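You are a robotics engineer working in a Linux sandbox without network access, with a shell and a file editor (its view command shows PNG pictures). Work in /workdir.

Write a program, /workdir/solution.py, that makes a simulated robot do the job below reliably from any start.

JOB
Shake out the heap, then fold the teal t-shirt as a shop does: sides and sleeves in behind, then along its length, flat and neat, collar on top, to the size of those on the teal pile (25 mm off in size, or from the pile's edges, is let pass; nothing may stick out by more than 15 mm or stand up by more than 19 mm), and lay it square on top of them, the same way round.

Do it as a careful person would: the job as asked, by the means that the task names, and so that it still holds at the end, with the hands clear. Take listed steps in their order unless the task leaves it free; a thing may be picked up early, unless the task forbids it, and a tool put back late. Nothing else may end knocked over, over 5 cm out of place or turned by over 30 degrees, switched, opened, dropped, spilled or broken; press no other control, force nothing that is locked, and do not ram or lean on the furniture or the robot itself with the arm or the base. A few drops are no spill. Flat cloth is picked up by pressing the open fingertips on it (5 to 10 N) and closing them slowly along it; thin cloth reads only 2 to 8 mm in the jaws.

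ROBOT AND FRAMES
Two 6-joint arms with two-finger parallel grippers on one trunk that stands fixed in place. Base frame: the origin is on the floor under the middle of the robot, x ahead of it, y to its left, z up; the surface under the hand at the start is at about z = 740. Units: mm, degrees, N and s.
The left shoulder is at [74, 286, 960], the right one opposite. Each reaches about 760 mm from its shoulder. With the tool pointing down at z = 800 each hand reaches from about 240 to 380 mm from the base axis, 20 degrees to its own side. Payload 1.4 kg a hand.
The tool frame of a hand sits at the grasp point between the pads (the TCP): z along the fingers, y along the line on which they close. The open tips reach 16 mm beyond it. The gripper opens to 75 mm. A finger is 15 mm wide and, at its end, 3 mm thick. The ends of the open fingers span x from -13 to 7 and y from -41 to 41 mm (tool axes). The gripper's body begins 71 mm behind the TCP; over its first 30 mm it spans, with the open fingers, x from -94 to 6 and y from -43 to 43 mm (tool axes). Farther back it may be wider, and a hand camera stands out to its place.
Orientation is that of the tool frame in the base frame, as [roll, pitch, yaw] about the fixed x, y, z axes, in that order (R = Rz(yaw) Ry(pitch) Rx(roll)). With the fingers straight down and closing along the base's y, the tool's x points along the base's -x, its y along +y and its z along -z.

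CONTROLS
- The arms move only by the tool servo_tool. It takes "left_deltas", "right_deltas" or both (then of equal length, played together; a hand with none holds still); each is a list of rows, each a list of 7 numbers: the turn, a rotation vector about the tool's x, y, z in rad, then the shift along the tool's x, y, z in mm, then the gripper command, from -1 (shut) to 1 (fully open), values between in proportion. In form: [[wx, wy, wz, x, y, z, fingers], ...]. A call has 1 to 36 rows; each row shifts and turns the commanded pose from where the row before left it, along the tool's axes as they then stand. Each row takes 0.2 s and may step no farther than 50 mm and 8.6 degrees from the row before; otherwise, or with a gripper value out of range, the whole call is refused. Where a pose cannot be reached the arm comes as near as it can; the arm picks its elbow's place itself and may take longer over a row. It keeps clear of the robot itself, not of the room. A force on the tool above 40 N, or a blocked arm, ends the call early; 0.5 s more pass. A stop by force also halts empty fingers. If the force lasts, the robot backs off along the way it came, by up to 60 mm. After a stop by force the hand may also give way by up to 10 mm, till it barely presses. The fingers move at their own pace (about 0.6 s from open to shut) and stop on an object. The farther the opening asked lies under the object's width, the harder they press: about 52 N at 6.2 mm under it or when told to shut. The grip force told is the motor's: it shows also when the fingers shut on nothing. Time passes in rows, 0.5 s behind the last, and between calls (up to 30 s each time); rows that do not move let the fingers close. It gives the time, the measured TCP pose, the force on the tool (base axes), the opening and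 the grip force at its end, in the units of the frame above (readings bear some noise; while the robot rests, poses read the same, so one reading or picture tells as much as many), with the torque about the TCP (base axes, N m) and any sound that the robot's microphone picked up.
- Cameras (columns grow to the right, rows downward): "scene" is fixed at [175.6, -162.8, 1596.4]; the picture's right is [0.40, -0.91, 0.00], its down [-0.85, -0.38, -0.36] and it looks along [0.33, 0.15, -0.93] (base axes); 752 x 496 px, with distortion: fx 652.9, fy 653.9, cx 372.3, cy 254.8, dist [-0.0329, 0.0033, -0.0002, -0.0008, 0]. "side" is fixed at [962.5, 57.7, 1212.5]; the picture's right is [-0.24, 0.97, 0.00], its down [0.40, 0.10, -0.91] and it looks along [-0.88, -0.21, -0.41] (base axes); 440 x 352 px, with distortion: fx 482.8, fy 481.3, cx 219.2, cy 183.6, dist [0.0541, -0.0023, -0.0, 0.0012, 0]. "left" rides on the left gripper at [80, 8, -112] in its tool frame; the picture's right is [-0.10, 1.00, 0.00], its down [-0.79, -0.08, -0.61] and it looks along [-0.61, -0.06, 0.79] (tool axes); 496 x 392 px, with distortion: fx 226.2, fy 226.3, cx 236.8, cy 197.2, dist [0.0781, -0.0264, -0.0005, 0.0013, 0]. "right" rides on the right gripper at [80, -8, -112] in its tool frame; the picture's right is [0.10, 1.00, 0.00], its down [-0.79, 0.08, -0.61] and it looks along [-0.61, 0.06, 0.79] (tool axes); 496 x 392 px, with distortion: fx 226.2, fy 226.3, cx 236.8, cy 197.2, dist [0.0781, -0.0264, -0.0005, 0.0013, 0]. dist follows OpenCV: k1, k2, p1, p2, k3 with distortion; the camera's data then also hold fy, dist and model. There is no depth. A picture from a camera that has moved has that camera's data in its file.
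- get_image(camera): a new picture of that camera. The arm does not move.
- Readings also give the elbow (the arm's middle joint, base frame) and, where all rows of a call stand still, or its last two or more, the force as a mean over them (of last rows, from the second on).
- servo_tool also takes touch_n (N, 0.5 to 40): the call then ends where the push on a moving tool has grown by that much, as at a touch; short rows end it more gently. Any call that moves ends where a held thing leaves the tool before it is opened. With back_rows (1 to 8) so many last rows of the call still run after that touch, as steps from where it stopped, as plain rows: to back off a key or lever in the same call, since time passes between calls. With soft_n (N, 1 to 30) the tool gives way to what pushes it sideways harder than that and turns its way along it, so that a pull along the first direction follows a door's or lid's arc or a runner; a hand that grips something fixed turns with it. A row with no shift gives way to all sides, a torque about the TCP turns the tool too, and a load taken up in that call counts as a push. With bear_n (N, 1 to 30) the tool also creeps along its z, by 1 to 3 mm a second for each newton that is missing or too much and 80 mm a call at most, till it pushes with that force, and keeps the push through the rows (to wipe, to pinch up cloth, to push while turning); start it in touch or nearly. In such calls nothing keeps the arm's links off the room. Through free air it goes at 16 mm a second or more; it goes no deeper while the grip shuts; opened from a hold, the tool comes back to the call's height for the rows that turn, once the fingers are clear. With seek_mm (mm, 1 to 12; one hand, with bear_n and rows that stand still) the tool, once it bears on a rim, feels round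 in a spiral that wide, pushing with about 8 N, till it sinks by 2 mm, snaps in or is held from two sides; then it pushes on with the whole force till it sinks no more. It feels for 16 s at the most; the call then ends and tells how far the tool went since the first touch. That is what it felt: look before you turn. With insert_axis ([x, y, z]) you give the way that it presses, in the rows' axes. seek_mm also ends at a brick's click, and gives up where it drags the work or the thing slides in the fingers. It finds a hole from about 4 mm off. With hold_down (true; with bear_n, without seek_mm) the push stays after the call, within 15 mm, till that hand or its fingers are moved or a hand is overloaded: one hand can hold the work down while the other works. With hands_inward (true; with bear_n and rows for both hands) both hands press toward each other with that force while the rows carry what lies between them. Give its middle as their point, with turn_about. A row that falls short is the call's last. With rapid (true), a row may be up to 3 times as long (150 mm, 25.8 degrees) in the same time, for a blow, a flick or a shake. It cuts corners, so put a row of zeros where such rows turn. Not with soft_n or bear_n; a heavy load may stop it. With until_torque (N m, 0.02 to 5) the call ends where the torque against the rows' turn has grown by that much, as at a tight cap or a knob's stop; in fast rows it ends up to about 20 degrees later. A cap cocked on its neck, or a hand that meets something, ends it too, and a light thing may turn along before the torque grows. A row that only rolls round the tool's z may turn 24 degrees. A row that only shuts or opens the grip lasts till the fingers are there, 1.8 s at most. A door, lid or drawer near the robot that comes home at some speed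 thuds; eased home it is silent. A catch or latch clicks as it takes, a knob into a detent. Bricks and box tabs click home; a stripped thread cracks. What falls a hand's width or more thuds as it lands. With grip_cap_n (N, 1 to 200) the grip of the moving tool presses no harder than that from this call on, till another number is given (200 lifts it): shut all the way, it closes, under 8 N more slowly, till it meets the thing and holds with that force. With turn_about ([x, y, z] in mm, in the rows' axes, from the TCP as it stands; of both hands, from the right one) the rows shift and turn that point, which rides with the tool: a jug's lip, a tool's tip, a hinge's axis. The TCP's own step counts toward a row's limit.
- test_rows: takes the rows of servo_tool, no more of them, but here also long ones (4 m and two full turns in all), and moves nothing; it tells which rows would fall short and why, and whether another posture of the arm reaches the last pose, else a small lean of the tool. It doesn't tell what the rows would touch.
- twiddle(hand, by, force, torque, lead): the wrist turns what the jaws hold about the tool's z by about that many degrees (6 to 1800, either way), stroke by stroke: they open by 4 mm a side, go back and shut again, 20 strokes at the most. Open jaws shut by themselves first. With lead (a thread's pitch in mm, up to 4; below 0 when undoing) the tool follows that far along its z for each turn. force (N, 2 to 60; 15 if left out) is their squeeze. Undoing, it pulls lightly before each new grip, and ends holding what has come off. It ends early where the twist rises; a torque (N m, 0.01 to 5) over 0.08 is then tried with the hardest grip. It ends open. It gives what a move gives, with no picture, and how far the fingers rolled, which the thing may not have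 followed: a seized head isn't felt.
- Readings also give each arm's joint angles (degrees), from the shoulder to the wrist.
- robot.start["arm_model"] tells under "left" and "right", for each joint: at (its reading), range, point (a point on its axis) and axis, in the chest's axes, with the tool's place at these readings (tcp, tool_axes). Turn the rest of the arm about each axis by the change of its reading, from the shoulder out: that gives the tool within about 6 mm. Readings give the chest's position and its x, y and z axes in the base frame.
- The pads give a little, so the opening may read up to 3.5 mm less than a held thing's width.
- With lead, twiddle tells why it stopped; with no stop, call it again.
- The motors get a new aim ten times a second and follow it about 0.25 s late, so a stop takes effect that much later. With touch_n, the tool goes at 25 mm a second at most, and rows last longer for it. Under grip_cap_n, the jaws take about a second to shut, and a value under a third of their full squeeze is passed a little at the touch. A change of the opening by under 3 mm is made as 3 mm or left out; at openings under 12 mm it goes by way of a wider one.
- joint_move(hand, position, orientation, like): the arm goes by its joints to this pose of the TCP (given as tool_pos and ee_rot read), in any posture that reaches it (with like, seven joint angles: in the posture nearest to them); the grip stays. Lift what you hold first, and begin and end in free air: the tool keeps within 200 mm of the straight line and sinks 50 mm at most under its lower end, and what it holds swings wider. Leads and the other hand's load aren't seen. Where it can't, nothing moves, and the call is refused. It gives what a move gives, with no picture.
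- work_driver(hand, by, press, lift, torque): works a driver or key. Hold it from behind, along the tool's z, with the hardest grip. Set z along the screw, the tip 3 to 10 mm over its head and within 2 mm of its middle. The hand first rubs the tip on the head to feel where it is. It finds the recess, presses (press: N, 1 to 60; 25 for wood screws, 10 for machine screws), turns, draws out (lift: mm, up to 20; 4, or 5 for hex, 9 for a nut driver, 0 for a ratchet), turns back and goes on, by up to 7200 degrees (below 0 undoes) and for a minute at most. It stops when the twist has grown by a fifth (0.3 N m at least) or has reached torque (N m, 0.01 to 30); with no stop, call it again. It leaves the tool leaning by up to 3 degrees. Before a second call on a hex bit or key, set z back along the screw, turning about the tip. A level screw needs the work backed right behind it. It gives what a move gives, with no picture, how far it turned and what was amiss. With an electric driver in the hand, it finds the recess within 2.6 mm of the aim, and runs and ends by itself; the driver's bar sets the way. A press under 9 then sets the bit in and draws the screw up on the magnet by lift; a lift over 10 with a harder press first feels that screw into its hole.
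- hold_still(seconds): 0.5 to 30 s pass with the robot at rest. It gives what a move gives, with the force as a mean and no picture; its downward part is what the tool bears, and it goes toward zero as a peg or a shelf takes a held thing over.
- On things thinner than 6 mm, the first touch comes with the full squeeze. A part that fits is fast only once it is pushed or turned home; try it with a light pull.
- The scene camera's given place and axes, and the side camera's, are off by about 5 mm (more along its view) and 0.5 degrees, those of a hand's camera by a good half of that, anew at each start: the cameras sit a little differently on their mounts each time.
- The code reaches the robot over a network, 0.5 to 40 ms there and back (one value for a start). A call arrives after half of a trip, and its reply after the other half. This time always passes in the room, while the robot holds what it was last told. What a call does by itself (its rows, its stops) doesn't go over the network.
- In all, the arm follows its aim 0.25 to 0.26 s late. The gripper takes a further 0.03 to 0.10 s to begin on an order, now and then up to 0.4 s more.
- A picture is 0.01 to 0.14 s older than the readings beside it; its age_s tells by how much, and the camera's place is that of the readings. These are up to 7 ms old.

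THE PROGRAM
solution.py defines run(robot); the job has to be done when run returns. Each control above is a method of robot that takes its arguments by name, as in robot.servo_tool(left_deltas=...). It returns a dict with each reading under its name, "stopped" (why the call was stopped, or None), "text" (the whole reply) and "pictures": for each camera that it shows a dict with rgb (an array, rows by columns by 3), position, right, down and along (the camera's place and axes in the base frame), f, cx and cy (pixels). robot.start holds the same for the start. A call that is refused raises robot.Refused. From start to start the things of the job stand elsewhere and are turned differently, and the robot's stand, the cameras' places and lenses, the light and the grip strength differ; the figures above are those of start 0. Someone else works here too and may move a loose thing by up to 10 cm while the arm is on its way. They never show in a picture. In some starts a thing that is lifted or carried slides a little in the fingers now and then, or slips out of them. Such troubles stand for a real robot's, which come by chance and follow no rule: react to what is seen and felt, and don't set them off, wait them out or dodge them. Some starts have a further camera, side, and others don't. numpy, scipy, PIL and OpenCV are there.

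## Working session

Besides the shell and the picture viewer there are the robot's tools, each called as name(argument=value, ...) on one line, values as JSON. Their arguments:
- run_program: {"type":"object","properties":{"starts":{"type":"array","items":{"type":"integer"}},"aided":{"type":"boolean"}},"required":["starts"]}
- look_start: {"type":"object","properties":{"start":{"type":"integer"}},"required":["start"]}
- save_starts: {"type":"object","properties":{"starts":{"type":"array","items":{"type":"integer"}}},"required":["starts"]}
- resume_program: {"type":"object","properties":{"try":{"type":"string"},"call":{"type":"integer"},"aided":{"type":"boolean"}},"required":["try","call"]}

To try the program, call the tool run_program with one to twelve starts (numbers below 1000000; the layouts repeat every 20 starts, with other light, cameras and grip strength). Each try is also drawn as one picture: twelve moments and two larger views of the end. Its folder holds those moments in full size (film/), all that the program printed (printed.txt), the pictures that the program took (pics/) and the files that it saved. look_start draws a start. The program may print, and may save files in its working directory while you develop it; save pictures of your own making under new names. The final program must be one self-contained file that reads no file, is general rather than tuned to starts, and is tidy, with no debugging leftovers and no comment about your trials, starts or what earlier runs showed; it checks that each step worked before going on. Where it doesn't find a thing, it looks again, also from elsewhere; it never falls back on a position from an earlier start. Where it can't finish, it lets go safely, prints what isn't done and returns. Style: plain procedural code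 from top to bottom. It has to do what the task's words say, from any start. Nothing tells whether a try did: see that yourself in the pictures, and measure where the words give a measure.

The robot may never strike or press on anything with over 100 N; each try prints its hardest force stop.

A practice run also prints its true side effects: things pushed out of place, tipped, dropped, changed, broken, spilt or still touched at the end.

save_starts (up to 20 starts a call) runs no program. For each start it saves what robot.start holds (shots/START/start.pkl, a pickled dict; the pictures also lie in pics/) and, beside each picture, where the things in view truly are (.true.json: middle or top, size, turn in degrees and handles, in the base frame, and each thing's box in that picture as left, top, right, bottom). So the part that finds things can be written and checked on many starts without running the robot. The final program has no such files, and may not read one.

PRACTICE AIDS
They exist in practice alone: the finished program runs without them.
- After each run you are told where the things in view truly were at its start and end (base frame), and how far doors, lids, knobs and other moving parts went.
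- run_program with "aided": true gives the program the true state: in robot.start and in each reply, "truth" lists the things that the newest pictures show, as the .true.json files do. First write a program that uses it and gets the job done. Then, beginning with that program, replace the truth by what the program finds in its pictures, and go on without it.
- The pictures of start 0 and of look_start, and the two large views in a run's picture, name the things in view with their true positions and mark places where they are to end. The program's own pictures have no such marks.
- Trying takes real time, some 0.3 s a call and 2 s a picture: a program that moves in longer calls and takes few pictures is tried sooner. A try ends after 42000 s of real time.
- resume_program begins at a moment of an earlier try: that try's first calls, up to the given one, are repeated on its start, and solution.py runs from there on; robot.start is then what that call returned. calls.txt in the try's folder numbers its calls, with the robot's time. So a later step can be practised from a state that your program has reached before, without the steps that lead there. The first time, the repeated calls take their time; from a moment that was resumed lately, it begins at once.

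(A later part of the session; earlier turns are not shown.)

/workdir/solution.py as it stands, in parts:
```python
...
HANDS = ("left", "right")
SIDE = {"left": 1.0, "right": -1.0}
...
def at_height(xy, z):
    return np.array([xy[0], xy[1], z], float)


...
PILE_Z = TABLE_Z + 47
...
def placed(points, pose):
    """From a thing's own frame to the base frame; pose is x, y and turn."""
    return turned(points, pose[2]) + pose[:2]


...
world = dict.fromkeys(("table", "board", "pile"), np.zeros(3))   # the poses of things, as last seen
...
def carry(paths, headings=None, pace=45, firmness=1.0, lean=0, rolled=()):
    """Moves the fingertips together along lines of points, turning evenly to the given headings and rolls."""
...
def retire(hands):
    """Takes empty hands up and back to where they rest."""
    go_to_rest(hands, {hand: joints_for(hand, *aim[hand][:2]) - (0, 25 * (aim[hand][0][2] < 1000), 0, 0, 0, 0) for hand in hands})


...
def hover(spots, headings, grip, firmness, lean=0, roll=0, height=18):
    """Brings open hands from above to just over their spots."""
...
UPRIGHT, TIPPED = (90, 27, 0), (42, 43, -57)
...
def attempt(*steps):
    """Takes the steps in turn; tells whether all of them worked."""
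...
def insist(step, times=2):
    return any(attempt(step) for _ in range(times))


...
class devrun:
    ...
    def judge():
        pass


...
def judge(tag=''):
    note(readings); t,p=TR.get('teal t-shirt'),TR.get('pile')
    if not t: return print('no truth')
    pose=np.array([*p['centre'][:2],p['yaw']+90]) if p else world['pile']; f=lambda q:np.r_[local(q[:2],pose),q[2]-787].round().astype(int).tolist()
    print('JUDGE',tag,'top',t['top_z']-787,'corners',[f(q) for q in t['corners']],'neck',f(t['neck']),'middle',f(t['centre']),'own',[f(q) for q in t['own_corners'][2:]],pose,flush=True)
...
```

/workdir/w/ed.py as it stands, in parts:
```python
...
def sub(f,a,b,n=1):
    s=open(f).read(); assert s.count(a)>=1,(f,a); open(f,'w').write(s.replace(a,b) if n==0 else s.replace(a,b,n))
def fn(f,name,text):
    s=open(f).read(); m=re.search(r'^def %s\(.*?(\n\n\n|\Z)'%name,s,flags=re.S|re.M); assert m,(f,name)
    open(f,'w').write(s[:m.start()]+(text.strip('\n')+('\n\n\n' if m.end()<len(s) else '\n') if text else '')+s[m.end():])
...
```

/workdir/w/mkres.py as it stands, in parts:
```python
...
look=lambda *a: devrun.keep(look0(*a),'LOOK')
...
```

View /workdir/w/o.png

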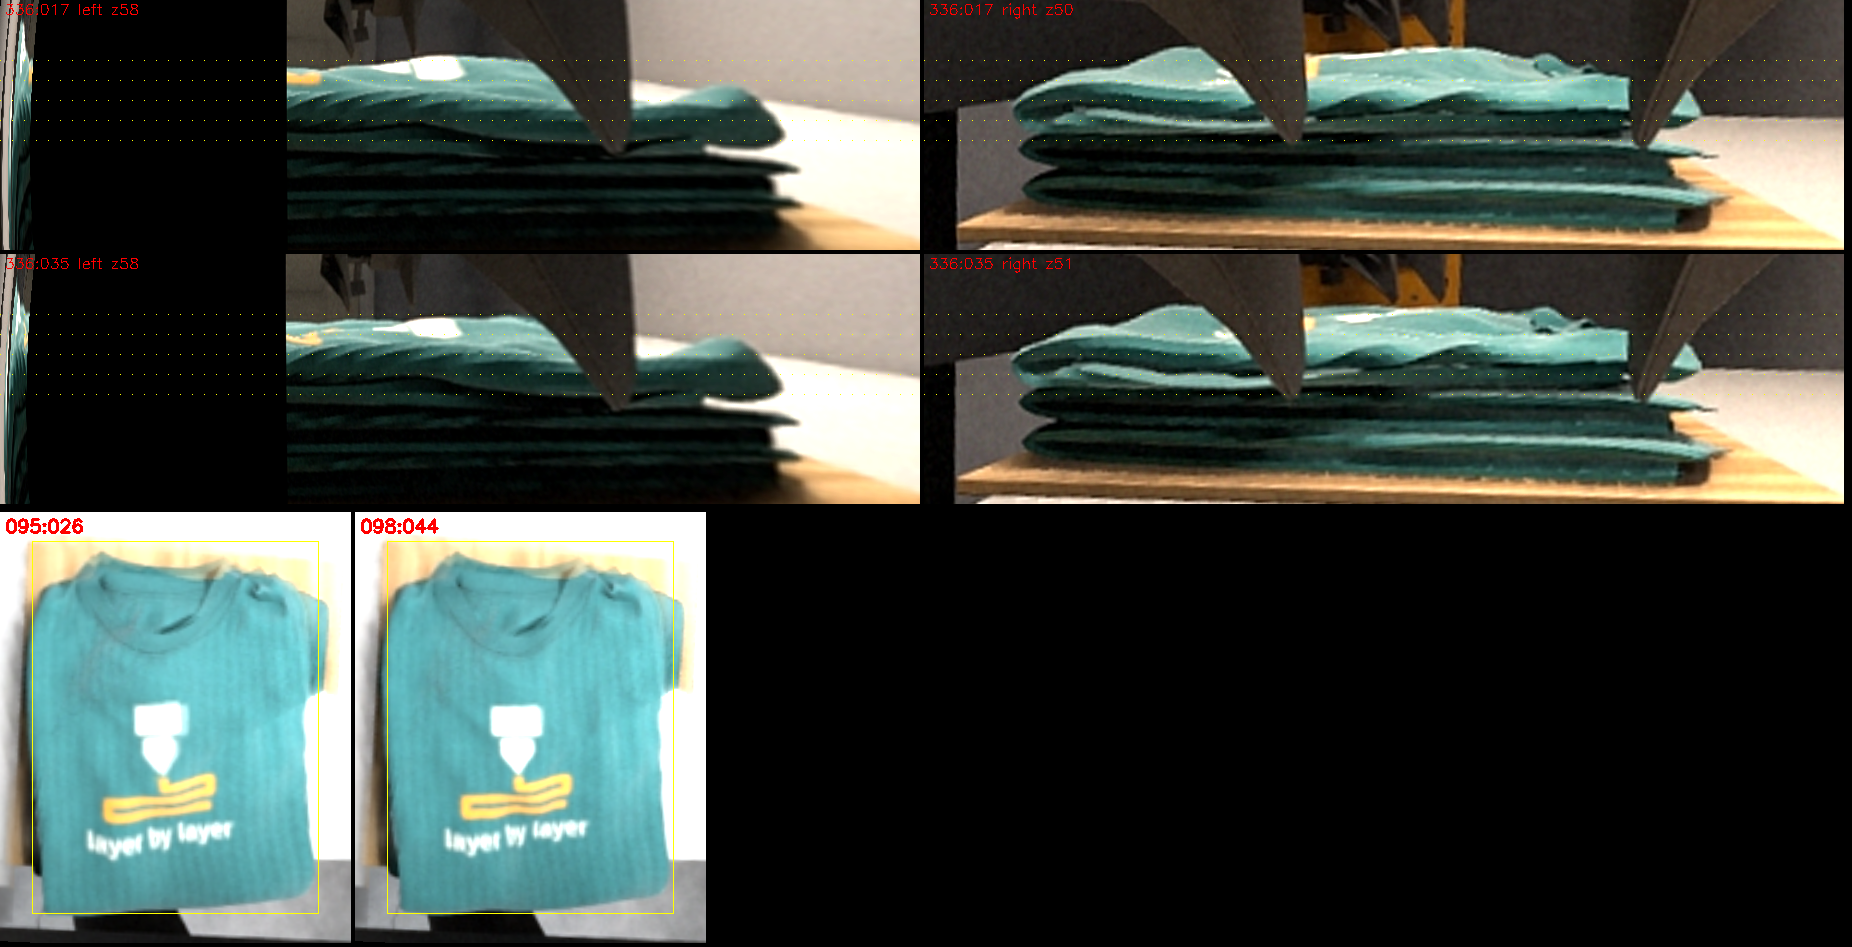

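```bash
cd /workdir; ls; ls runs | tail -20; grep -n "def pat_flat" -A45 w/parts/d_shirt.py; cat w/mkres.py; tail -60 solution.py
```

```text
pics
runs
shots
solution.py
start0
w
093_start308
093_start309
093_start311
093_start313
094_start321
094_start323
094_start325
094_start327
094_start330
094_start332
094_start333
094_start335
094_start336
094_start337
094_start338
094_start339
095_start336
096_start336
097_start336
098_start336
585:def pat_flat():
586-    """Pats the shirt's side folds down on the pile with open fingers, which spread a little to keep its top smooth."""
587-    def spot(hand, x, y):
588-        return placed((x, y * SIDE[hand]), world["pile"])
589-
590-    stations = (-128, -90, -20, 50, 90)
591-    hover({hand: spot(hand, stations[0], 102) for hand in HANDS},
592-          {hand: world["pile"][2] - UPRIGHT[0] * SIDE[hand] for hand in HANDS}, 1, 1, UPRIGHT[1], height=112)
593-    for x in stations:
594-        devrun.judge()
595-        carry({hand: [at_height(spot(hand, x, y), PILE_Z + z) for y, z in ((102, 65), (108, -1), (111, -1), (111, 65))]
596-               for hand in HANDS}, pace=40, lean=UPRIGHT[1])
597-    retire(HANDS)
598-
599-
600-def check_pile():
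601-    """Checks that all cloth lies within the pile's edges, with the print on top and the right way round."""
602-    pictures = look()
603-    cloth = local(MAP_XY[largest_patch(chart(pictures, "cloth", PILE_Z + 17))], world["pile"])
604-    beyond = np.r_[cloth.max(0), -cloth.min(0)] - np.tile(PILE_SIZE, 2) / 2
605-    distance, _ = find_print(pictures, moved(world["pile"], (64, 0)) - (0, 0, 90), PILE_Z) or (0, 0)
606-    print("pile", beyond, distance, _)
607-    devrun.judge()
608-    if beyond.max() > LEEWAY or abs(distance - 6 - ABOVE_CREASE) > LEEWAY:   # the crease has spread a little
609-        raise Trouble("the shirt does not lie square on the pile")
610-
611-
612-def put_board_back():
613-    """Slides the board to where it stood; if the pile has slipped on it, the two share the difference."""
614-    move_board(moved(world["home"], -local(world["pile"][:2], world["board"]) / 2))
615-    devrun.judge()
616-
617-
618-# ---------------------------------------------------------------- the job
619-
620-PATIENCE = 3000.0   # seconds after which the job is not begun again
621-
622-
623-def clear_hands():
624-    """Takes empty hands out of the way, then lowers what is held onto the table and lets go of it."""
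625-    def withdraw(hands):
626-        for step in (let_go, retire, set_anew):
627-            for hand in hands:
628-                with suppress(Trouble, robot.Refused):
629-                    step([hand])
630-
"""mkres.py START LOOKS_FROM_END < code: a solution.py that resumes a clean try before its pats"""
from cm import *
import subprocess
F,kind,looks,get=rebuild(f'/workdir/runs/094_start{sys.argv[1]}'); world['home']=world['board']; find_board(get(looks[-int(sys.argv[2])])); print(world)
subprocess.run(['python3','/workdir/w/build.py'])
t=open('/workdir/w/tail.txt').read(); t=t[:t.index('look0, peek0')]
t+='''
TR={}
def note(r):
    T=r.get('truth') or []
    for t in (T.get('things',[]) if isinstance(T,dict) else T):
        TR['pile' if t['name'].startswith('folded') and t['centre'][2]>770 else t['name']]=t
    return r
def judge(tag=''):
    note(readings); t,p=TR.get('teal t-shirt'),TR.get('pile')
    if not t: return print('no truth')
    pose=np.array([*p['centre'][:2],p['yaw']+90]) if p else world['pile']; f=lambda q:np.r_[local(q[:2],pose),q[2]-787].round().astype(int).tolist()
    print('JUDGE',tag,'top',t['top_z']-787,'corners',[f(q) for q in t['corners']],'neck',f(t['neck']),'middle',f(t['centre']),'own',[f(q) for q in t['own_corners'][2:]],pose,flush=True)
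devrun.judge=judge
look0=look
look=lambda *a: devrun.keep(look0(*a),'LOOK')
def run(r):
    global robot
    sys.stdout=open('log.txt','w'); robot=Tap(r); readings.update(r.start)
    world.update({k:np.array(v) for k,v in %r.items()}); errors.update({k:np.array(v) for k,v in %r.items()})
    for h in HANDS: aim[h]=[*pose_for(h,REST[h]),-0.2 if h=='left' else -1]
    adrift.update(HANDS)
    try: exec(%r,globals())
    except Exception: traceback.print_exc(file=sys.stdout)
    sys.stdout.flush()
'''%({k:v.tolist() for k,v in world.items()},{k:v.tolist() for k,v in errors.items()},sys.stdin.read())
open('/workdir/solution.py','a').write(t)


class devrun:
    def mark(tag):
        print('MARK', tag, robot.n, time.strftime('%H:%M:%S'))
        pickle.dump(dict(aim=aim, world=world, errors=errors, holding=holding, rolls=rolls, n=robot.n, truth={},
                         readings={k: v for k, v in readings.items() if k != 'pictures'}), open(f'st/{robot.n}.pkl', 'wb'))

    def snap(cams=()):
        for cam in cams:
            with suppress(robot.Refused):
                cv2.imwrite(f'snap_{robot.n + 1:03d}_{cam}.png', robot.get_image(camera=cam)['pictures'][cam]['rgb'][..., ::-1])

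    def keep(P, tag='PEEK'):
        pickle.dump(([{k: p[k] for k in KEEP} for p in P], dict(world), dict(errors), {}), open(f'look_{robot.n:03d}.pkl', 'wb'))
        print(tag, robot.n)
        return P

    def judge():
        pass


def profile():
    P = []
    try:
        for dx, dy, hd in ((-150, 260, -55), (20, 290, -85)):
            routes = {}
            for h in HANDS:
                tip = at_height(placed((dx, dy * SIDE[h]), world['pile']), 815)
                routes[h] = postures(h, [tip + (0, 0, 120), tip], [(hd * SIDE[h], 50, 0)] * 2, 0.5)
            sweep(routes, grip=1, rest=1); P += [take_picture(h) for h in HANDS]
    except Trouble as e:
        print('profile', e)
    retire(HANDS); devrun.keep(P); devrun.snap(('side', 'scene'))



TR={}
def note(r):
    T=r.get('truth') or []
    for t in (T.get('things',[]) if isinstance(T,dict) else T):
        TR['pile' if t['name'].startswith('folded') and t['centre'][2]>770 else t['name']]=t
    return r
def judge(tag=''):
    note(readings); t,p=TR.get('teal t-shirt'),TR.get('pile')
    if not t: return print('no truth')
    pose=np.array([*p['centre'][:2],p['yaw']+90]) if p else world['pile']; f=lambda q:np.r_[local(q[:2],pose),q[2]-787].round().astype(int).tolist()
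    print('JUDGE',tag,'top',t['top_z']-787,'corners',[f(q) for q in t['corners']],'neck',f(t['neck']),'middle',f(t['centre']),'own',[f(q) for q in t['own_corners'][2:]],pose,flush=True)
devrun.judge=judge
look0=look
look=lambda *a: devrun.keep(look0(*a),'LOOK')
def run(r):
    global robot
    sys.stdout=open('log.txt','w'); robot=Tap(r); readings.update(r.start)
    world.update({k:np.array(v) for k,v in {'table': [617.1664669952035, -291.7986047766305, 2.5147692133600965], 'board': [390.20982861571434, 39.96880187457541, -0.2110490913580851], 'pile': [381.47940047648717, 34.93771500561883, 2.634276750226679], 'home': [475.36186469291874, -472.57912929581664, -7.393442979121879]}.items()}); errors.update({k:np.array(v) for k,v in {'left': [-0.09037222415418851, -0.09338291129738577, -0.5494154969604814, 3.2207204008685113, -0.3684555600637766, -1.3723735085815147, -0.10414974221703358, 0.7163474868468198, -0.22097877129001864, 0.047268882233791776, -0.038132587150559644, -0.16566552438189716, 1.9612195786027218, 1.8432858903708222, -3.331697627706134], 'right': [0.10274181208401945, -0.5218484552279553, 0.041341908653314094, 6.0710804929489095, -0.08855917977451175, 2.4414717818011034, 0.6258030173063369, -0.5108035505665103, 3.845468500813807, -0.1709671631876929, -0.05401305414948199, 0.15257462428390742, -2.7381171050686026, 1.5069606443628032, -2.3414080433607944], 'scene': [-0.40632390071566865, -0.2242934232783719, 0.16149412353520243, -0.3795118239938956, 1.8260558188592486, 2.912432227592314]}.items()})
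    for h in HANDS: aim[h]=[*pose_for(h,REST[h]),-0.2 if h=='left' else -1]
    adrift.update(HANDS)
    try: exec("def lane(hands,y,xs,z=-1,spread=6,first=True,last=True,lean=27):\n    sp=lambda h,x,y:placed((x,y*SIDE[h]),world['pile'])\n    if first: hover({h:sp(h,xs[0],y) for h in hands},{h:world['pile'][2]-90*SIDE[h] for h in hands},1,1,lean,height=112)\n    for x in xs:\n        carry({h:[at_height(sp(h,x,y+o),PILE_Z+k) for o,k in ((0,65),(spread,z),(1.5*spread,z),(1.5*spread,65))] for h in hands},pace=40,lean=lean); print([np.array(stance(h)) for h in hands]); judge(f'{hands} {x} {y}')\n    if last: retire(hands)\nxs=(-118,-35,0,35)\nlane(['left'],0,xs,spread=2,last=False); lane(['left'],42,xs[::-1],spread=2,first=False); lane(['right'],42,xs,spread=2); pat_flat(); judge('end'); profile(); look()\n",globals())
    except Exception: traceback.print_exc(file=sys.stdout)
    sys.stdout.flush()
```

```bash
cd /workdir/w; grep -n "UPRIGHT" parts/*.py | head -20; grep -n "def hover" -A32 parts/c_hands.py; grep -n "def carry" -A32 parts/c_hands.py; sed -n '/^# -* the job/,$p' parts/d_shirt.py; cat ed.py
```

```text
parts/d_shirt.py:73:UPRIGHT, TIPPED = (90, 27, 0), (42, 43, -57)
parts/d_shirt.py:434:        go(UPRIGHT, *[(pose, y, -9, 2.5 * step) for step, pose in enumerate(poses)])   # leaning wrists give way inward
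parts/d_shirt.py:448:    pinch({hand: tip(hand, chest, ends[hand] + 11 + 2 * SIDE[hand], 0)[:2] for hand in HANDS}, headings(UPRIGHT, chest),
parts/d_shirt.py:449:          0.2, 3, UPRIGHT[1], (1.75, 1.5, 1), 5 * unit(chest[2] + 90))
parts/d_shirt.py:452:    go(UPRIGHT, (chest, SHOULDER + 35, 30), (chest, SHOULDER + 75, 58))
parts/d_shirt.py:592:          {hand: world["pile"][2] - UPRIGHT[0] * SIDE[hand] for hand in HANDS}, 1, 1, UPRIGHT[1], height=112)
parts/d_shirt.py:596:               for hand in HANDS}, pace=40, lean=UPRIGHT[1])
123:def hover(spots, headings, grip, firmness, lean=0, roll=0, height=18):
124-    """Brings open hands from above to just over their spots."""
125-    routes = {}
126-    for hand, spot in spots.items():
127-        tips = [at_height(spot, TABLE_Z + height + above) for above in (112, 52, 0)]
128-        routes[hand] = postures(hand, tips, [(headings[hand], lean, roll)] * 3, firmness)
129-        rolls[hand] = roll
130-    sweep({hand: route[:2] for hand, route in routes.items()}, grip=grip)
131-    sweep({hand: route[2:] for hand, route in routes.items()}, pace=30)
132-
133-
134-def give(hand, spot):
135-    """How far the soft arm gives way, outward and upward, for each newton that it presses on the table."""
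136-    return at_height(0.55 * unit(bearing(spot - shoulder(hand)[:2])), 1) * reach(hand, spot) ** 2 / 100000
137-
138-
139-def press(spots, level, force=8):
140-    """Lowers the fingertips onto their spots till they bear on a top at this level with about this force."""
141-    unloaded, paths = {}, {}
142-    for hand, spot in spots.items():
143-        unloaded[hand] = readings[hand + "_contact_force"][2]
144-        touch = aim[hand][0] + at_height(0.7 * (spot - tip_of(hand, read=True)[:2]).clip(-10, 10), level - 4 - tip_of(hand)[2])
145-        paths[hand] = [(place, aim[hand][1]) for place in ((aim[hand][0] + touch) / 2, touch,
146-                                                           *(touch - np.outer((0.3, 0.65), force * give(hand, spot))))]
147-    play(paths)
148-    excess = {hand: np.clip(readings[hand + "_contact_force"][2] - unloaded[hand] - force, -4, 6) for hand in spots}
149-    if max(map(abs, excess.values())) > 2:
150-        shift({hand: excess[hand] * give(hand, spot) for hand, spot in spots.items()})
151-
152-
153-def pinch(spots, headings, opening=0.4, firmness=1.0, lean=0, least=(1.0, 1.0, 1.0), deeper=(0, 0), level=TABLE_Z):
154-    """Presses the open fingertips on the cloth and shuts them across the heading.
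155-
79:def carry(paths, headings=None, pace=45, firmness=1.0, lean=0, rolled=()):
80-    """Moves the fingertips together along lines of points, turning evenly to the given headings and rolls."""
81-    rolled = rolls | dict(zip(HANDS, rolled))
82-    corners = {hand: np.array([tip_of(hand), *path], float) for hand, path in paths.items()}
83-    legs = np.max([np.linalg.norm(np.diff(points, axis=0), axis=1) for points in corners.values()], axis=0)
84-    turn = max(abs(heading - stance(hand)[0]) for hand, heading in headings.items()) if headings else 0
85-    counts = np.ceil(np.maximum(legs / pace, turn / 8 * legs / (legs.sum() + 1e-6))).clip(1).astype(int)
86-    routes = {}
87-    for hand, points in corners.items():
88-        tips = np.vstack([np.linspace(a, b, count + 1)[1:] for a, b, count in zip(points, points[1:], counts)])
89-        heading, tilt = stance(hand)
90-        turns = np.linspace((heading, tilt if lean else 0, rolls[hand]),
91-                            (headings[hand] if headings else heading, lean, rolled[hand]), len(tips) + 1)
92-        routes[hand] = postures(hand, tips, turns[1:], firmness, (heading, tilt))
93-    rolls.update(rolled)
94-    sweep(routes, 140)
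95-
96-
97-def shift(moves, grip=None, rows=1):
98-    """Small moves of the hands that leave their turn as it is."""
99-    play({hand: [(aim[hand][0] + np.array(move) * k / rows, aim[hand][1]) for k in range(1, rows + 1)]
100-          for hand, move in moves.items()}, grip)
101-
102-
103-def ease_off(hands):
104-    """Takes the push off hands that press on the table, so that they do not spring aside when they rise."""
105-    shift({hand: measured(hand) - aim[hand][0] for hand in hands}, rows=2)
106-
107-
108-def retire(hands):
109-    """Takes empty hands up and back to where they rest."""
110-    go_to_rest(hands, {hand: joints_for(hand, *aim[hand][:2]) - (0, 25 * (aim[hand][0][2] < 1000), 0, 0, 0, 0) for hand in hands})
111-
# ---------------------------------------------------------------- the job

PATIENCE = 3000.0   # seconds after which the job is not begun again


def clear_hands():
    """Takes empty hands out of the way, then lowers what is held onto the table and lets go of it."""
    def withdraw(hands):
        for step in (let_go, retire, set_anew):
            for hand in hands:
                with suppress(Trouble, robot.Refused):
                    step([hand])

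    withdraw([hand for hand in HANDS if hand not in holding])
    with suppress(Trouble, robot.Refused):
        if any(tip_of(hand)[2] > TABLE_Z + 140 for hand in holding):
            carry({hand: [(470, -50 + 160 * SIDE[hand] * (len(holding) - 1), TABLE_Z + 110)] for hand in holding},
                  dict.fromkeys(holding, 0), 60, 0.1, rolled=(0, 0))
    withdraw(sorted(holding))


def attempt(*steps):
    """Takes the steps in turn; tells whether all of them worked."""
    for step in steps:
        try:
            adrift.update(HANDS)   # many small steps add up to a few mm
            step()
            devrun.mark(step.__name__)
        except (Trouble, robot.Refused) as trouble:
            print(f"{step.__name__}: {trouble}")
            clear_hands()
            return False
    return True


def insist(step, times=2):
    return any(attempt(step) for _ in range(times))


def wake(machine):
    """Takes the robot over and brings its hands to where they rest."""
    global robot
    robot = machine
    readings.update(robot.start)
    for hand in HANDS:
        aim[hand] = [measured(hand), None, -1.0]
        adopt_measured(hand)
    with suppress(Trouble, robot.Refused):
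        go_to_rest(HANDS, {hand: joints_for(hand, at_height(aim[hand][0], max(aim[hand][0][2], 1000)), aim[hand][1])
                           for hand in HANDS})


def fold_and_stack():
    """One go at the whole job, from the shirt as it lies; tells whether it is seen to be done."""
    if not (attempt(make_room, take_heap, take_shoulders, take_one_side)
            and attempt(fold_first_side, fold_second_side, swing_round, fold_length)
            and insist(push_away) and insist(stack)):
        return False
    attempt(pat_flat)
    return insist(check_pile)


def run(robot):
    wake(robot)
    if not insist(find_bearings, 3):
        print("Not done: the shirt is untouched, as the table and the pile were not found.")
        return
    world["home"], world["bed"] = world["board"], choose_bed()
    if not any(fold_and_stack() for _ in range(10) if readings["time_s"] < PATIENCE):
        print("Not done: the shirt does not lie neatly folded on the pile.")
    if not insist(put_board_back):
        print("Not done: the pile is not back in its place.")
import re
def sub(f,a,b,n=1):
    s=open(f).read(); assert s.count(a)>=1,(f,a); open(f,'w').write(s.replace(a,b) if n==0 else s.replace(a,b,n))
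def fn(f,name,text):
    s=open(f).read(); m=re.search(r'^def %s\(.*?(\n\n\n|\Z)'%name,s,flags=re.S|re.M); assert m,(f,name)
    open(f,'w').write(s[:m.start()]+(text.strip('\n')+('\n\n\n' if m.end()<len(s) else '\n') if text else '')+s[m.end():])
A,B,C,D=['/workdir/w/parts/'+n+'.py' for n in('a_motion','b_see','c_hands','d_shirt')]
```

```bash
cd /workdir; cat runs/098_start336/log.txt | cut -c1-260
```

```text
#1 3r 442.1s 6R  |l 265,26,926 e3,-0,5 F1,-1,1 w74.9
#2 2r 443.1s 2  |l 264,25,875 e2,-1,5 F0,0,1 w74.9
#3 24r 444.8s 6  |l 262,30,867 e-0,1,-3 F0,-1,-2 w74.9
[array([-87.4,  27. ])]
JUDGE ['left'] -118 0 top 39.0 corners [[143, 127, 9], [-189, 118, 28], [-168, -146, 16], [158, -110, 9]] neck [156, 21, 2] middle [-22, 3, 13] own [[53, 49, 27], [18, -20, 19]] [383.  38.   1.]
#4 26r 447.0s 8  |l 343,36,864 e-3,2,-5 F1,-0,-0 w74.9
[array([-87.4,  27. ])]
JUDGE ['left'] -35 0 top 39.0 corners [[143, 126, 9], [-187, 118, 29], [-168, -146, 16], [158, -110, 8]] neck [156, 21, 2] middle [-21, 3, 13] own [[52, 49, 28], [19, -22, 18]] [383.  38.   1.]
#5 22r 448.8s 6  |l 379,37,863 e-2,0,-6 F0,-0,-2 w74.9
[array([-87.4,  27. ])]
JUDGE ['left'] 0 0 top 39.0 corners [[143, 126, 9], [-188, 118, 29], [-168, -146, 16], [158, -111, 8]] neck [156, 21, 2] middle [-21, 3, 13] own [[54, 46, 24], [20, -20, 17]] [383.  38.   1.]
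#6 21r 450.6s 6  |l 414,38,863 e-3,-0,-6 F2,0,-0 w74.9
[array([-87.4,  27. ])]
JUDGE ['left'] 35 0 top 39.0 corners [[143, 126, 9], [-188, 118, 29], [-168, -146, 16], [158, -110, 9]] neck [156, 21, 2] middle [-22, 3, 13] own [[54, 46, 24], [20, -21, 17]] [383.  38.   1.]
#7 20r 452.4s 6  |l 413,82,863 e-2,1,-6 F-0,0,-2 w74.9
[array([-87.4,  27. ])]
JUDGE ['left'] 35 42 top 39.0 corners [[143, 127, 9], [-187, 118, 29], [-168, -146, 16], [158, -111, 9]] neck [156, 21, 2] middle [-21, 3, 13] own [[54, 47, 21], [21, -20, 17]] [383.  38.   1.]
#8 20r 454.1s 6  |l 378,80,864 e-2,0,-5 F0,-0,-1 w74.9
[array([-87.4,  27. ])]
JUDGE ['left'] 0 42 top 39.0 corners [[144, 127, 9], [-187, 118, 29], [-168, -146, 16], [158, -111, 9]] neck [156, 21, 2] middle [-21, 3, 13] own [[55, 47, 19], [21, -20, 17]] [383.  38.   1.]
#9 21r 455.9s 6  |l 342,76,865 e-2,-1,-4 F0,0,-2 w74.9
[array([-87.4,  27. ])]
JUDGE ['left'] -35 42 top 38.0 corners [[144, 127, 9], [-186, 118, 29], [-168, -147, 16], [158, -111, 9]] neck [156, 21, 2] middle [-21, 3, 13] own [[54, 47, 19], [21, -20, 17]] [383.  38.   1.]
#10 21r 458.1s 8  |l 258,72,867 e-2,0,-3 F0,0,-2 w74.9
[array([-87.4,  27. ])]
JUDGE ['left'] -118 42 top 38.0 corners [[144, 127, 9], [-188, 115, 30], [-168, -147, 16], [158, -111, 9]] neck [156, 21, 2] middle [-21, 3, 12] own [[54, 47, 19], [21, -21, 17]] [383.  38.   1.]
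#11 5r 460.0s 7R  |l 335,260,1112 e1,-2,1 F-2,1,-3 w74.9
#12 1r 460.8s 0  |l 335,260,1112 e1,-1,0 F1,-0,1 w74.9 |r 338,-298,1113 e1,2,2 F1,0,1 w0.0
#13 2r 462.7s 7R  |r 262,1,928 e3,0,3 F0,1,2 w74.9
#14 1r 463.6s 2  |r 261,2,878 e3,1,5 F1,-0,1 w74.9
#15 19r 465.4s 6  |r 257,-4,868 e-2,-1,-5 F-1,-1,-2 w74.9
[array([97.6, 33. ])]
JUDGE ['right'] -118 42 top 38.0 corners [[143, 126, 8], [-188, 115, 30], [-168, -144, 20], [158, -111, 8]] neck [156, 20, 2] middle [-22, 3, 12] own [[54, 47, 19], [20, -21, 17]] [383.  38.   1.]
#16 22r 467.6s 8  |r 341,-0,865 e-4,-0,-6 F-0,-1,-2 w74.9
[array([97.6, 30. ])]
JUDGE ['right'] -35 42 top 39.0 corners [[143, 126, 9], [-188, 115, 30], [-168, -144, 20], [158, -111, 8]] neck [156, 20, 2] middle [-22, 3, 12] own [[54, 45, 20], [20, -21, 16]] [383.  38.   1.]
#17 20r 469.4s 6  |r 377,0,864 e-4,-1,-7 F-0,-0,-2 w74.9
[array([97.6, 30. ])]
JUDGE ['right'] 0 42 top 39.0 corners [[143, 126, 9], [-188, 115, 30], [-168, -144, 19], [158, -111, 8]] neck [156, 21, 2] middle [-22, 3, 12] own [[54, 45, 20], [20, -21, 15]] [383.  38.   1.]
#18 19r 471.1s 6  |r 413,0,862 e-3,-1,-9 F-1,-1,-2 w74.9
[array([97.6, 30. ])]
JUDGE ['right'] 35 42 top 39.0 corners [[143, 126, 9], [-188, 115, 30], [-168, -144, 19], [158, -111, 8]] neck [156, 21, 2] middle [-22, 3, 12] own [[54, 45, 20], [20, -21, 15]] [383.  38.   1.]
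#19 3r 473.3s 8R  |r 339,-300,1110 e2,0,-2 F-0,-0,-2 w74.9
#20 1r 474.0s 0  |l 335,260,1112 e1,-1,0 F0,0,1 w74.9 |r 339,-299,1110 e2,1,-1 F0,-1,1 w74.9
#21 2r 476.0s 7R  |l 254,131,922 e2,-1,3 F0,-1,1 w74.9 |r 258,-62,926 e2,0,2 F0,1,1 w74.9
#22 2r 476.9s 2  |l 254,131,870 e2,-1,3 F-1,-0,1 w74.9 |r 258,-61,875 e3,1,4 F-1,1,1 w74.9
#23 23r 478.7s 6  |l 247,139,864 e-4,-2,-2 F-0,-1,-1 w74.9 |r 253,-72,867 e-3,-0,-4 F-0,1,-2 w74.9
#24 31r 480.5s 6  |l 286,142,864 e-3,-0,-4 F0,0,-2 w74.9 |r 292,-70,866 e-3,-1,-5 F-0,0,-2 w74.9
#25 34r 482.5s 7  |l 356,144,863 e-4,-2,-4 F-2,-0,-2 w74.9 |r 362,-68,864 e-4,0,-5 F-2,-0,-1 w74.9
#26 29r 484.5s 7  |l 426,147,861 e-4,-3,-5 F0,-0,-2 w74.9 |r 433,-65,859 e-5,1,-9 F-0,1,-0 w74.9
#27 26r 486.5s 7  |l 466,149,859 e-4,-3,-7 F-1,-0,-1 w74.9 |r 474,-64,858 e-4,1,-9 F1,-0,-3 w74.9
#28 7r 488.9s 9R  |l 336,259,1110 e2,-2,-1 F-0,-1,-1 w74.9 |r 340,-299,1112 e3,1,0 F1,0,2 w74.9
JUDGE end top 34.0 corners [[141, 128, 8], [-189, 119, 20], [-171, -147, 12], [154, -114, 9]] neck [154, 21, 2] middle [-23, 2, 12] own [[52, 45, 20], [19, -22, 16]] [384.  38.   1.]
#29 2r 490.6s 6R  |l 223,285,833 e3,1,3 F0,0,0 w74.9 |r 243,-218,834 e2,1,2 F1,1,1 w74.9
#32 2r 492.7s 7R  |l 380,337,835 e2,3,4 F-0,-0,2 w74.9 |r 414,-268,829 e2,-1,4 F-0,0,0 w74.9
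#35 2r 495.0s 8R  |l 334,263,1110 e-1,1,-1 F-2,0,-2 w74.9 |r 340,-301,1106 e3,-1,-5 F0,-1,-0 w74.9
PEEK 35
#38 4r 497.4s 9R  |l 467,169,1033 e-4,0,-1 F-1,-1,-1 w0.0 |r 351,-115,1101 e-0,-0,2 F-0,-0,1 w0.0
#41 4r 501.1s 15R  |l 372,88,1199 e2,-2,-6 F-0,-0,0 w0.0 |r 445,-520,1090 e1,-0,3 F-3,1,-2 w0.0
#44 4r 503.4s 8R  |l 334,262,1111 e0,0,0 F1,-2,1 w0.0 |r 338,-302,1110 e1,-2,-1 F3,0,3 w0.0
LOOK 44
```

```bash
cd /workdir/w; python3 - <<'E'
from ed import *
fn(D,'pat_flat','''
def pat(hands, stations, spread):
    """Pats the shirt down on the pile with open fingers, which move outward a little to keep its top smooth.

    A station is a place along the pile and a distance from its middle line toward the hand's own side.
    """
    def spot(hand, x, y):
        return placed((x, y * SIDE[hand]), world["pile"])

    stroke = ((0, 65), (spread, -1), (1.5 * spread, -1), (1.5 * spread, 65))
    hover({hand: spot(hand, *stations[0]) for hand in hands},
          {hand: world["pile"][2] - UPRIGHT[0] * SIDE[hand] for hand in hands}, 1, 1, UPRIGHT[1], height=112)
    for x, y in stations:
        carry({hand: [at_height(spot(hand, x, y + out), PILE_Z + z) for out, z in stroke] for hand in hands},
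              pace=40, lean=UPRIGHT[1])
        devrun.judge()
    retire(hands)


def pat_middle():
    """Flattens the mound over the sleeves, one hand at a time as there is no room for two."""
    lane = (-118, -35, 0, 35)
    pat(["left"], [(x, 0) for x in lane] + [(x, 42) for x in lane[::-1]], 2)
    pat(["right"], [(x, 42) for x in lane], 2)


def pat_sides():
    """Flattens the two side folds."""
    pat(HANDS, [(x, 102) for x in (-128, -90, -20, 50, 90)], 6)
''')
sub(D,"    attempt(pat_flat)\n","    attempt(pat_middle)\n    attempt(pat_sides)\n")
E
python3 build.py; cd ..; cp solution.py w/solution_final.py; diff w/solution_094.py solution.py; timeout 500 python3 -B /tmp/r1.py 2>&1 | tail -20; cat /tmp/r1.py | head -60; sed -n 322,360p runs/094_start325/calls.txt | cut -c1-150
```

```text
1477 lines; longest 137
1361,1362c1361,1365
< def pat_flat():
<     """Pats the shirt's side folds down on the pile with open fingers, which spread a little to keep its top smooth."""
---
> def pat(hands, stations, spread):
>     """Pats the shirt down on the pile with open fingers, which move outward a little to keep its top smooth.
> 
>     A station is a place along the pile and a distance from its middle line toward the hand's own side.
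>     """
1366,1372c1369,1387
<     stations = (-128, -90, -20, 50, 90)
<     hover({hand: spot(hand, stations[0], 102) for hand in HANDS},
<           {hand: world["pile"][2] - UPRIGHT[0] * SIDE[hand] for hand in HANDS}, 1, 1, UPRIGHT[1], height=112)
<     for x in stations:
<         carry({hand: [at_height(spot(hand, x, y), PILE_Z + z) for y, z in ((102, 65), (108, -1), (111, -1), (111, 65))]
<                for hand in HANDS}, pace=40, lean=UPRIGHT[1])
<     retire(HANDS)
---
>     stroke = ((0, 65), (spread, -1), (1.5 * spread, -1), (1.5 * spread, 65))
>     hover({hand: spot(hand, *stations[0]) for hand in hands},
>           {hand: world["pile"][2] - UPRIGHT[0] * SIDE[hand] for hand in hands}, 1, 1, UPRIGHT[1], height=112)
>     for x, y in stations:
>         carry({hand: [at_height(spot(hand, x, y + out), PILE_Z + z) for out, z in stroke] for hand in hands},
>               pace=40, lean=UPRIGHT[1])
>     retire(hands)
> 
> 
> def pat_middle():
>     """Flattens the mound over the sleeves, one hand at a time as there is no room for two."""
>     lane = (-118, -35, 0, 35)
>     pat(["left"], [(x, 0) for x in lane] + [(x, 42) for x in lane[::-1]], 2)
>     pat(["right"], [(x, 42) for x in lane], 2)
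> 
> 
> def pat_sides():
>     """Flattens the two side folds."""
>     pat(HANDS, [(x, 102) for x in (-128, -90, -20, 50, 90)], 6)
1392c1407
< PATIENCE = 1300.0   # seconds after which the job is not begun again
---
> PATIENCE = 3000.0   # seconds after which the job is not begun again
1447c1462,1463
<     attempt(pat_flat)
---
>     attempt(pat_middle)
>     attempt(pat_sides)
1457c1473
<     if not any(fold_and_stack() for _ in range(6) if readings["time_s"] < PATIENCE):
---
>     if not any(fold_and_stack() for _ in range(10) if readings["time_s"] < PATIENCE):
Traceback (most recent call last):
  File "/tmp/r1.py", line 18, in <module>
    setattr(S,n,mk(getattr(S,n),n,L))
                   ~~~~~~~^^^^^
AttributeError: module 'solution' has no attribute 'pat_flat'
import sys,glob,json,os,cv2,numpy as np,time
sys.path[:0]=['/workdir/w','/workdir/w/parts','/workdir']
import fake, solution as S
d='/workdir/runs/093_start304/pics/'
F=sorted(os.path.basename(f) for f in glob.glob(d+'*.png'))[4:]
F=[f for i,f in enumerate(F) if 'side' not in f and 'side' not in F[i-1] and f[:3] not in('246','438','439','441','442')]
class R(fake.Fake):
    def get_image(s,camera):
        f=F.pop(0); assert camera in f,(camera,f)
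        return {'pictures':{camera:{**json.load(open(d+f[:-3]+'json')),'rgb':cv2.imread(d+f)[...,::-1]}}}
    def joint_move(s,hand,position,orientation):
        s.p[hand][:2]=np.array(position),S.Rotation.from_euler('xyz',orientation,degrees=True).as_matrix(); return s.rd()
fake.holding=S.holding; r=R()
for n,L in (('take_shoulders',750),('take_one_side',398),('fold_first_side',595),('fold_second_side',2000),('swing_round',2000),('fold_length',2000),('push_away',2000),('stack',2000),('pat_flat',2000),('check_pile',2000),('put_board_back',2000)):
    def mk(f,n,L):
        def g(): r.L=L; print(n,len(F),round(time.process_time())); f()
        g.__name__=n; return g
    setattr(S,n,mk(getattr(S,n),n,L))
S.run(r); print('end',F,S.readings['time_s'])
322 418.5 s servo_tool
323 419.4 s servo_tool
324 421.1 s servo_tool
325 422.0 s servo_tool
326 423.5 s servo_tool
327 424.4 s servo_tool
328 426.2 s servo_tool
329 427.3 s servo_tool
330 429.3 s servo_tool
331 430.6 s servo_tool
332 432.6 s servo_tool
333 433.5 s servo_tool
334 435.2 s servo_tool
335 437.0 s servo_tool
336 439.0 s servo_tool
337 440.9 s servo_tool
338 442.9 s servo_tool
339 445.0 s servo_tool
340 445.7 s joint_move
341 446.4 s joint_move
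342 448.7 s servo_tool
343 448.7 s get_image
344 448.8 s get_image
345 452.3 s servo_tool
346 452.3 s get_image
347 452.3 s get_image
348 454.5 s servo_tool
349 455.2 s joint_move
350 455.9 s joint_move
351 457.6 s servo_tool
352 458.5 s servo_tool
353 459.5 s servo_tool
354 460.2 s servo_tool
355 460.9 s servo_tool
356 461.8 s servo_tool
357 462.7 s servo_tool
358 463.8 s servo_tool
359 465.0 s servo_tool
360 466.1 s servo_tool
```

```bash
cd /workdir; sed -i "s/('pat_flat',2000)/('pat_middle',2000),('pat_sides',2000)/" /tmp/r1.py; timeout 500 python3 -B /tmp/r1.py 2>&1 | tail -20; cd w; python3 mkres.py 325 5 <<'E'
judge('start'); attempt(pat_middle); judge('middle'); attempt(pat_sides); judge('sides'); print('checked', insist(check_pile)); judge('checked'); print('back', insist(put_board_back)); look(); judge('end')
E
cd ..; cat /tmp/r2.py; python3 -B /tmp/r2.py; tail -20 /tmp/log.txt | cut -c1-200; grep -n "devrun" solution.py | head -30
```

```text
take_shoulders 61 14
take_one_side 57 16
fold_first_side 55 16
fold_second_side 55 17
swing_round 51 18
fold_length 47 19
push_away 40 20
stack 36 22
pat_middle 16 28
pat_sides 16 28
check_pile 16 29
put_board_back 12 29
end [] 477.7
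1477 lines; longest 137
{'table': array([ 523.1, -397.8,   -8.8]), 'board': array([393.3,  13.9,  -2.6]), 'pile': array([385.6,  19. ,  -1.5]), 'home': array([ 344.2, -549.4,  -11.6])}
import sys,glob,json,os,cv2,numpy as np,time
sys.path[:0]=['/workdir/w','/workdir/w/parts','/workdir']; os.chdir('/tmp')
import fake, solution as S
d='/workdir/runs/093_start304/pics/'
class R(fake.Fake):
    def get_image(s,camera):
        f=f'000_{camera}.png'
        return {'pictures':{camera:{**json.load(open(d+f[:-3]+'json')),'rgb':cv2.imread(d+f)[...,::-1]}}}
    def joint_move(s,hand,position,orientation):
        s.p[hand][:2]=np.array(position),S.Rotation.from_euler('xyz',orientation,degrees=True).as_matrix(); return s.rd()
    def rd(s): return {**super().rd(),'truth':json.load(open(glob.glob('/workdir/shots/0/pics/*scene.true.json')[0]))['things']}
S.run(R())
#87 0r 96.1s 3R  |l 325,243,1135 e0,0,0 F0,0,0 w41.25
#88 0r 96.8s 1  |r 337,-300,1111 e0,0,0 F0,0,0 w41.25
#89 0r 97.5s 1  |r 336,-300,1140 e0,0,0 F0,0,0 w41.25
#90 0r 98.8s 4R  |l 334,261,1111 e0,0,0 F0,0,0 w41.25
#91 0r 99.7s 2  |r 337,-300,1111 e0,0,0 F0,0,0 w41.25
put_board_back: the board's edge is out of reach
#92 0r 100.4s 1  |l 334,261,1111 e0,0,0 F0,0,0 w41.25
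#93 0r 101.5s 3R  |l 325,243,1135 e0,0,0 F0,0,0 w41.25
#94 0r 102.2s 1  |r 337,-300,1111 e0,0,0 F0,0,0 w41.25
#95 0r 102.9s 1  |r 336,-300,1140 e0,0,0 F0,0,0 w41.25
#96 0r 104.2s 4R  |l 334,261,1111 e0,0,0 F0,0,0 w41.25
#97 0r 104.2s 0  |l 334,261,1111 e0,0,0 F0,0,0 w41.25 |r 336,-300,1140 e0,0,0 F0,0,0 w41.25
#98 0r 105.1s 2  |r 337,-300,1111 e0,0,0 F0,0,0 w41.25
#99 0r 105.1s 0  |l 334,261,1111 e0,0,0 F0,0,0 w41.25 |r 337,-300,1111 e0,0,0 F0,0,0 w41.25
back False
#100 0r 107.4s 9R  |l 471,169,1034 e0,0,0 F0,0,0 w3.0 |r 351,-115,1100 e0,0,0 F0,0,0 w3.0
#103 0r 110.9s 15R  |l 370,90,1205 e0,0,0 F0,0,0 w3.0 |r 444,-520,1087 e0,0,0 F0,0,0 w3.0
#106 0r 113.0s 8R  |l 334,261,1111 e0,0,0 F0,0,0 w3.0 |r 337,-300,1111 e0,0,0 F0,0,0 w3.0
LOOK 106
JUDGE end top 97.0 corners [[134, 482, -37], [-14, 440, 14], [-14, 286, -44], [202, 305, -40]] neck [95, 484, -42] middle [59, 375, -3] own [[183, 292, -35], [-2, 307, -46]] [ 355. -511.  -13.]
1508:class devrun:
1539:    retire(HANDS); devrun.keep(P); devrun.snap(('side', 'scene'))
1554:devrun.judge=judge
1556:look=lambda *a: devrun.keep(look0(*a),'LOOK')
```

```bash
cd /workdir; grep -n "Traceback\|Error\|pat_\|checked" /tmp/log.txt | cut -c1-160; head -34 /tmp/log.txt | cut -c1-120
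```

```text
60:checked False
61:JUDGE checked top 97.0 corners [[134, 482, -37], [-14, 440, 14], [-14, 286, -44], [202, 305, -40]] neck [95, 484, -42] middle [59, 375, -3] own [[183, 292, -
JUDGE start top 97.0 corners [[134, 482, -37], [-14, 440, 14], [-14, 286, -44], [202, 305, -40]] neck [95, 484, -42] mid
#1 0r 1.7s 6R  |l 261,7,926 e0,0,0 F0,0,0 w75.0
#2 0r 2.6s 2  |l 260,7,874 e0,0,0 F0,0,0 w75.0
#3 0r 4.3s 6  |l 261,12,874 e0,0,0 F0,0,0 w75.0
#4 0r 6.4s 8  |l 347,12,872 e0,0,0 F0,0,0 w75.0
#5 0r 8.1s 6  |l 383,12,871 e0,-0,0 F0,0,0 w75.0
#6 0r 9.8s 6  |l 419,12,871 e0,-0,0 F0,0,0 w75.0
#7 0r 11.5s 6  |l 421,57,870 e0,-0,0 F0,0,0 w75.0
#8 0r 13.2s 6  |l 385,57,871 e0,0,0 F0,0,0 w75.0
#9 0r 14.9s 6  |l 350,56,871 e0,0,0 F0,0,0 w75.0
#10 0r 17.0s 8  |l 264,55,873 e0,0,0 F0,0,0 w75.0
#11 0r 18.9s 7R  |l 334,261,1111 e0,0,0 F0,0,0 w75.0
#12 0r 18.9s 0  |l 334,261,1111 e0,0,0 F0,0,0 w75.0 |r 337,-300,1111 e0,0,0 F0,0,0 w75.0
#13 0r 20.6s 6R  |r 271,-31,914 e0,0,0 F0,0,0 w75.0
#14 0r 21.5s 2  |r 271,-31,862 e0,0,0 F0,0,0 w75.0
#15 0r 23.2s 6  |r 271,-34,862 e0,0,0 F0,0,0 w75.0
#16 0r 25.3s 8  |r 353,-35,862 e0,0,0 F0,0,0 w75.0
#17 0r 27.0s 6  |r 388,-36,862 e0,0,0 F0,0,0 w75.0
#18 0r 28.7s 6  |r 423,-37,862 e0,0,0 F0,0,0 w75.0
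#19 0r 30.6s 7R  |r 337,-300,1111 e0,-0,0 F0,0,0 w75.0
#20 0r 30.6s 0  |l 334,261,1111 e0,0,0 F0,0,0 w75.0 |r 337,-300,1111 e0,0,0 F0,0,0 w75.0
JUDGE middle top 97.0 corners [[134, 482, -37], [-14, 440, 14], [-14, 286, -44], [202, 305, -40]] neck [95, 484, -42] mi
#21 0r 32.5s 7R  |l 260,117,923 e0,-0,0 F0,0,0 w75.0 |r 259,-90,914 e0,0,0 F0,0,0 w75.0
#22 0r 33.4s 2  |l 259,118,871 e0,-0,0 F0,0,0 w75.0 |r 259,-90,862 e0,0,0 F0,0,0 w75.0
#23 0r 35.1s 6  |l 260,127,871 e0,-0,0 F0,0,0 w75.0 |r 258,-99,862 e0,0,0 F0,0,0 w75.0
#24 0r 36.8s 6  |l 299,126,870 e0,-0,0 F0,0,0 w75.0 |r 296,-99,862 e0,0,0 F0,0,0 w75.0
#25 0r 38.7s 7  |l 369,127,869 e0,-0,0 F0,0,0 w75.0 |r 366,-101,862 e0,-0,0 F0,0,0 w75.0
#26 0r 40.6s 7  |l 440,126,868 e0,-0,0 F0,0,0 w75.0 |r 436,-102,863 e0,-0,0 F0,0,0 w75.0
#27 0r 42.5s 7  |l 480,126,867 e0,-0,0 F0,0,0 w75.0 |r 476,-103,863 e0,-0,0 F0,0,0 w75.0
#28 0r 44.6s 8R  |l 334,261,1111 e0,0,0 F0,0,0 w75.0 |r 337,-300,1111 e0,0,0 F0,0,0 w75.0
#29 0r 44.6s 0  |l 334,261,1111 e0,0,0 F0,0,0 w75.0 |r 337,-300,1111 e0,0,0 F0,0,0 w75.0
#30 0r 44.6s 0  |l 334,261,1111 e0,0,0 F0,0,0 w75.0 |r 337,-300,1111 e0,0,0 F0,0,0 w75.0
JUDGE sides top 97.0 corners [[134, 482, -37], [-14, 440, 14], [-14, 286, -44], [202, 305, -40]] neck [95, 484, -42] mid
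#31 0r 46.9s 9R  |l 471,169,1034 e0,0,0 F0,0,0 w3.0 |r 351,-115,1100 e0,0,0 F0,0,0 w3.0
```

resume_program(try="094_start325", call=331, aided=true)

```text
start 325: the program ran to its end; ended at 571 s after 114 calls; force stops 0; side effects: none; picture: runs/099_start325/film.png
truly, at the start (base frame, mm): teal t-shirt middle [487.0, -131.0, 784.0], its own corners (two of the hem, then the upper outer ends) [[493.0, -37.0, 744.0], [504.0, -144.0, 742.0], [375.0, -33.0, 752.0], [557.0, -71.0, 741.0]], the middle of its top edge [440.0, -235.0, 745.0], 12% lying open; smoked cupboard door middle [-28.0, 478.0, 1228.0], turned to 0.0 degrees (shut 0.0, open 110.0)
truly, at the end (base frame, mm): teal t-shirt middle [327.0, -549.0, 798.0], its own corners (two of the hem, then the upper outer ends) [[463.0, -501.0, 796.0], [413.0, -580.0, 794.0], [444.0, -522.0, 801.0], [308.0, -553.0, 797.0]], the middle of its top edge [523.0, -595.0, 791.0], 30% lying open; folded teal t-shirt middle [343.0, -550.0, 777.0], turned -99.0 degrees; smoked cupboard door middle [-28.0, 478.0, 1228.0], turned to 0.0 degrees (shut 0.0, open 110.0); folded teal t-shirt middle [348.0, -557.0, 758.0], turned -101.0 degrees; shirt board middle [350.0, -555.0, 744.0], turned -100.0 degrees
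truly, parts that move: smoked cupboard door turns from 0 (shut) to 110 (open) degrees: 0 at the start, 0 to 0 on the way, 0 at the end
```

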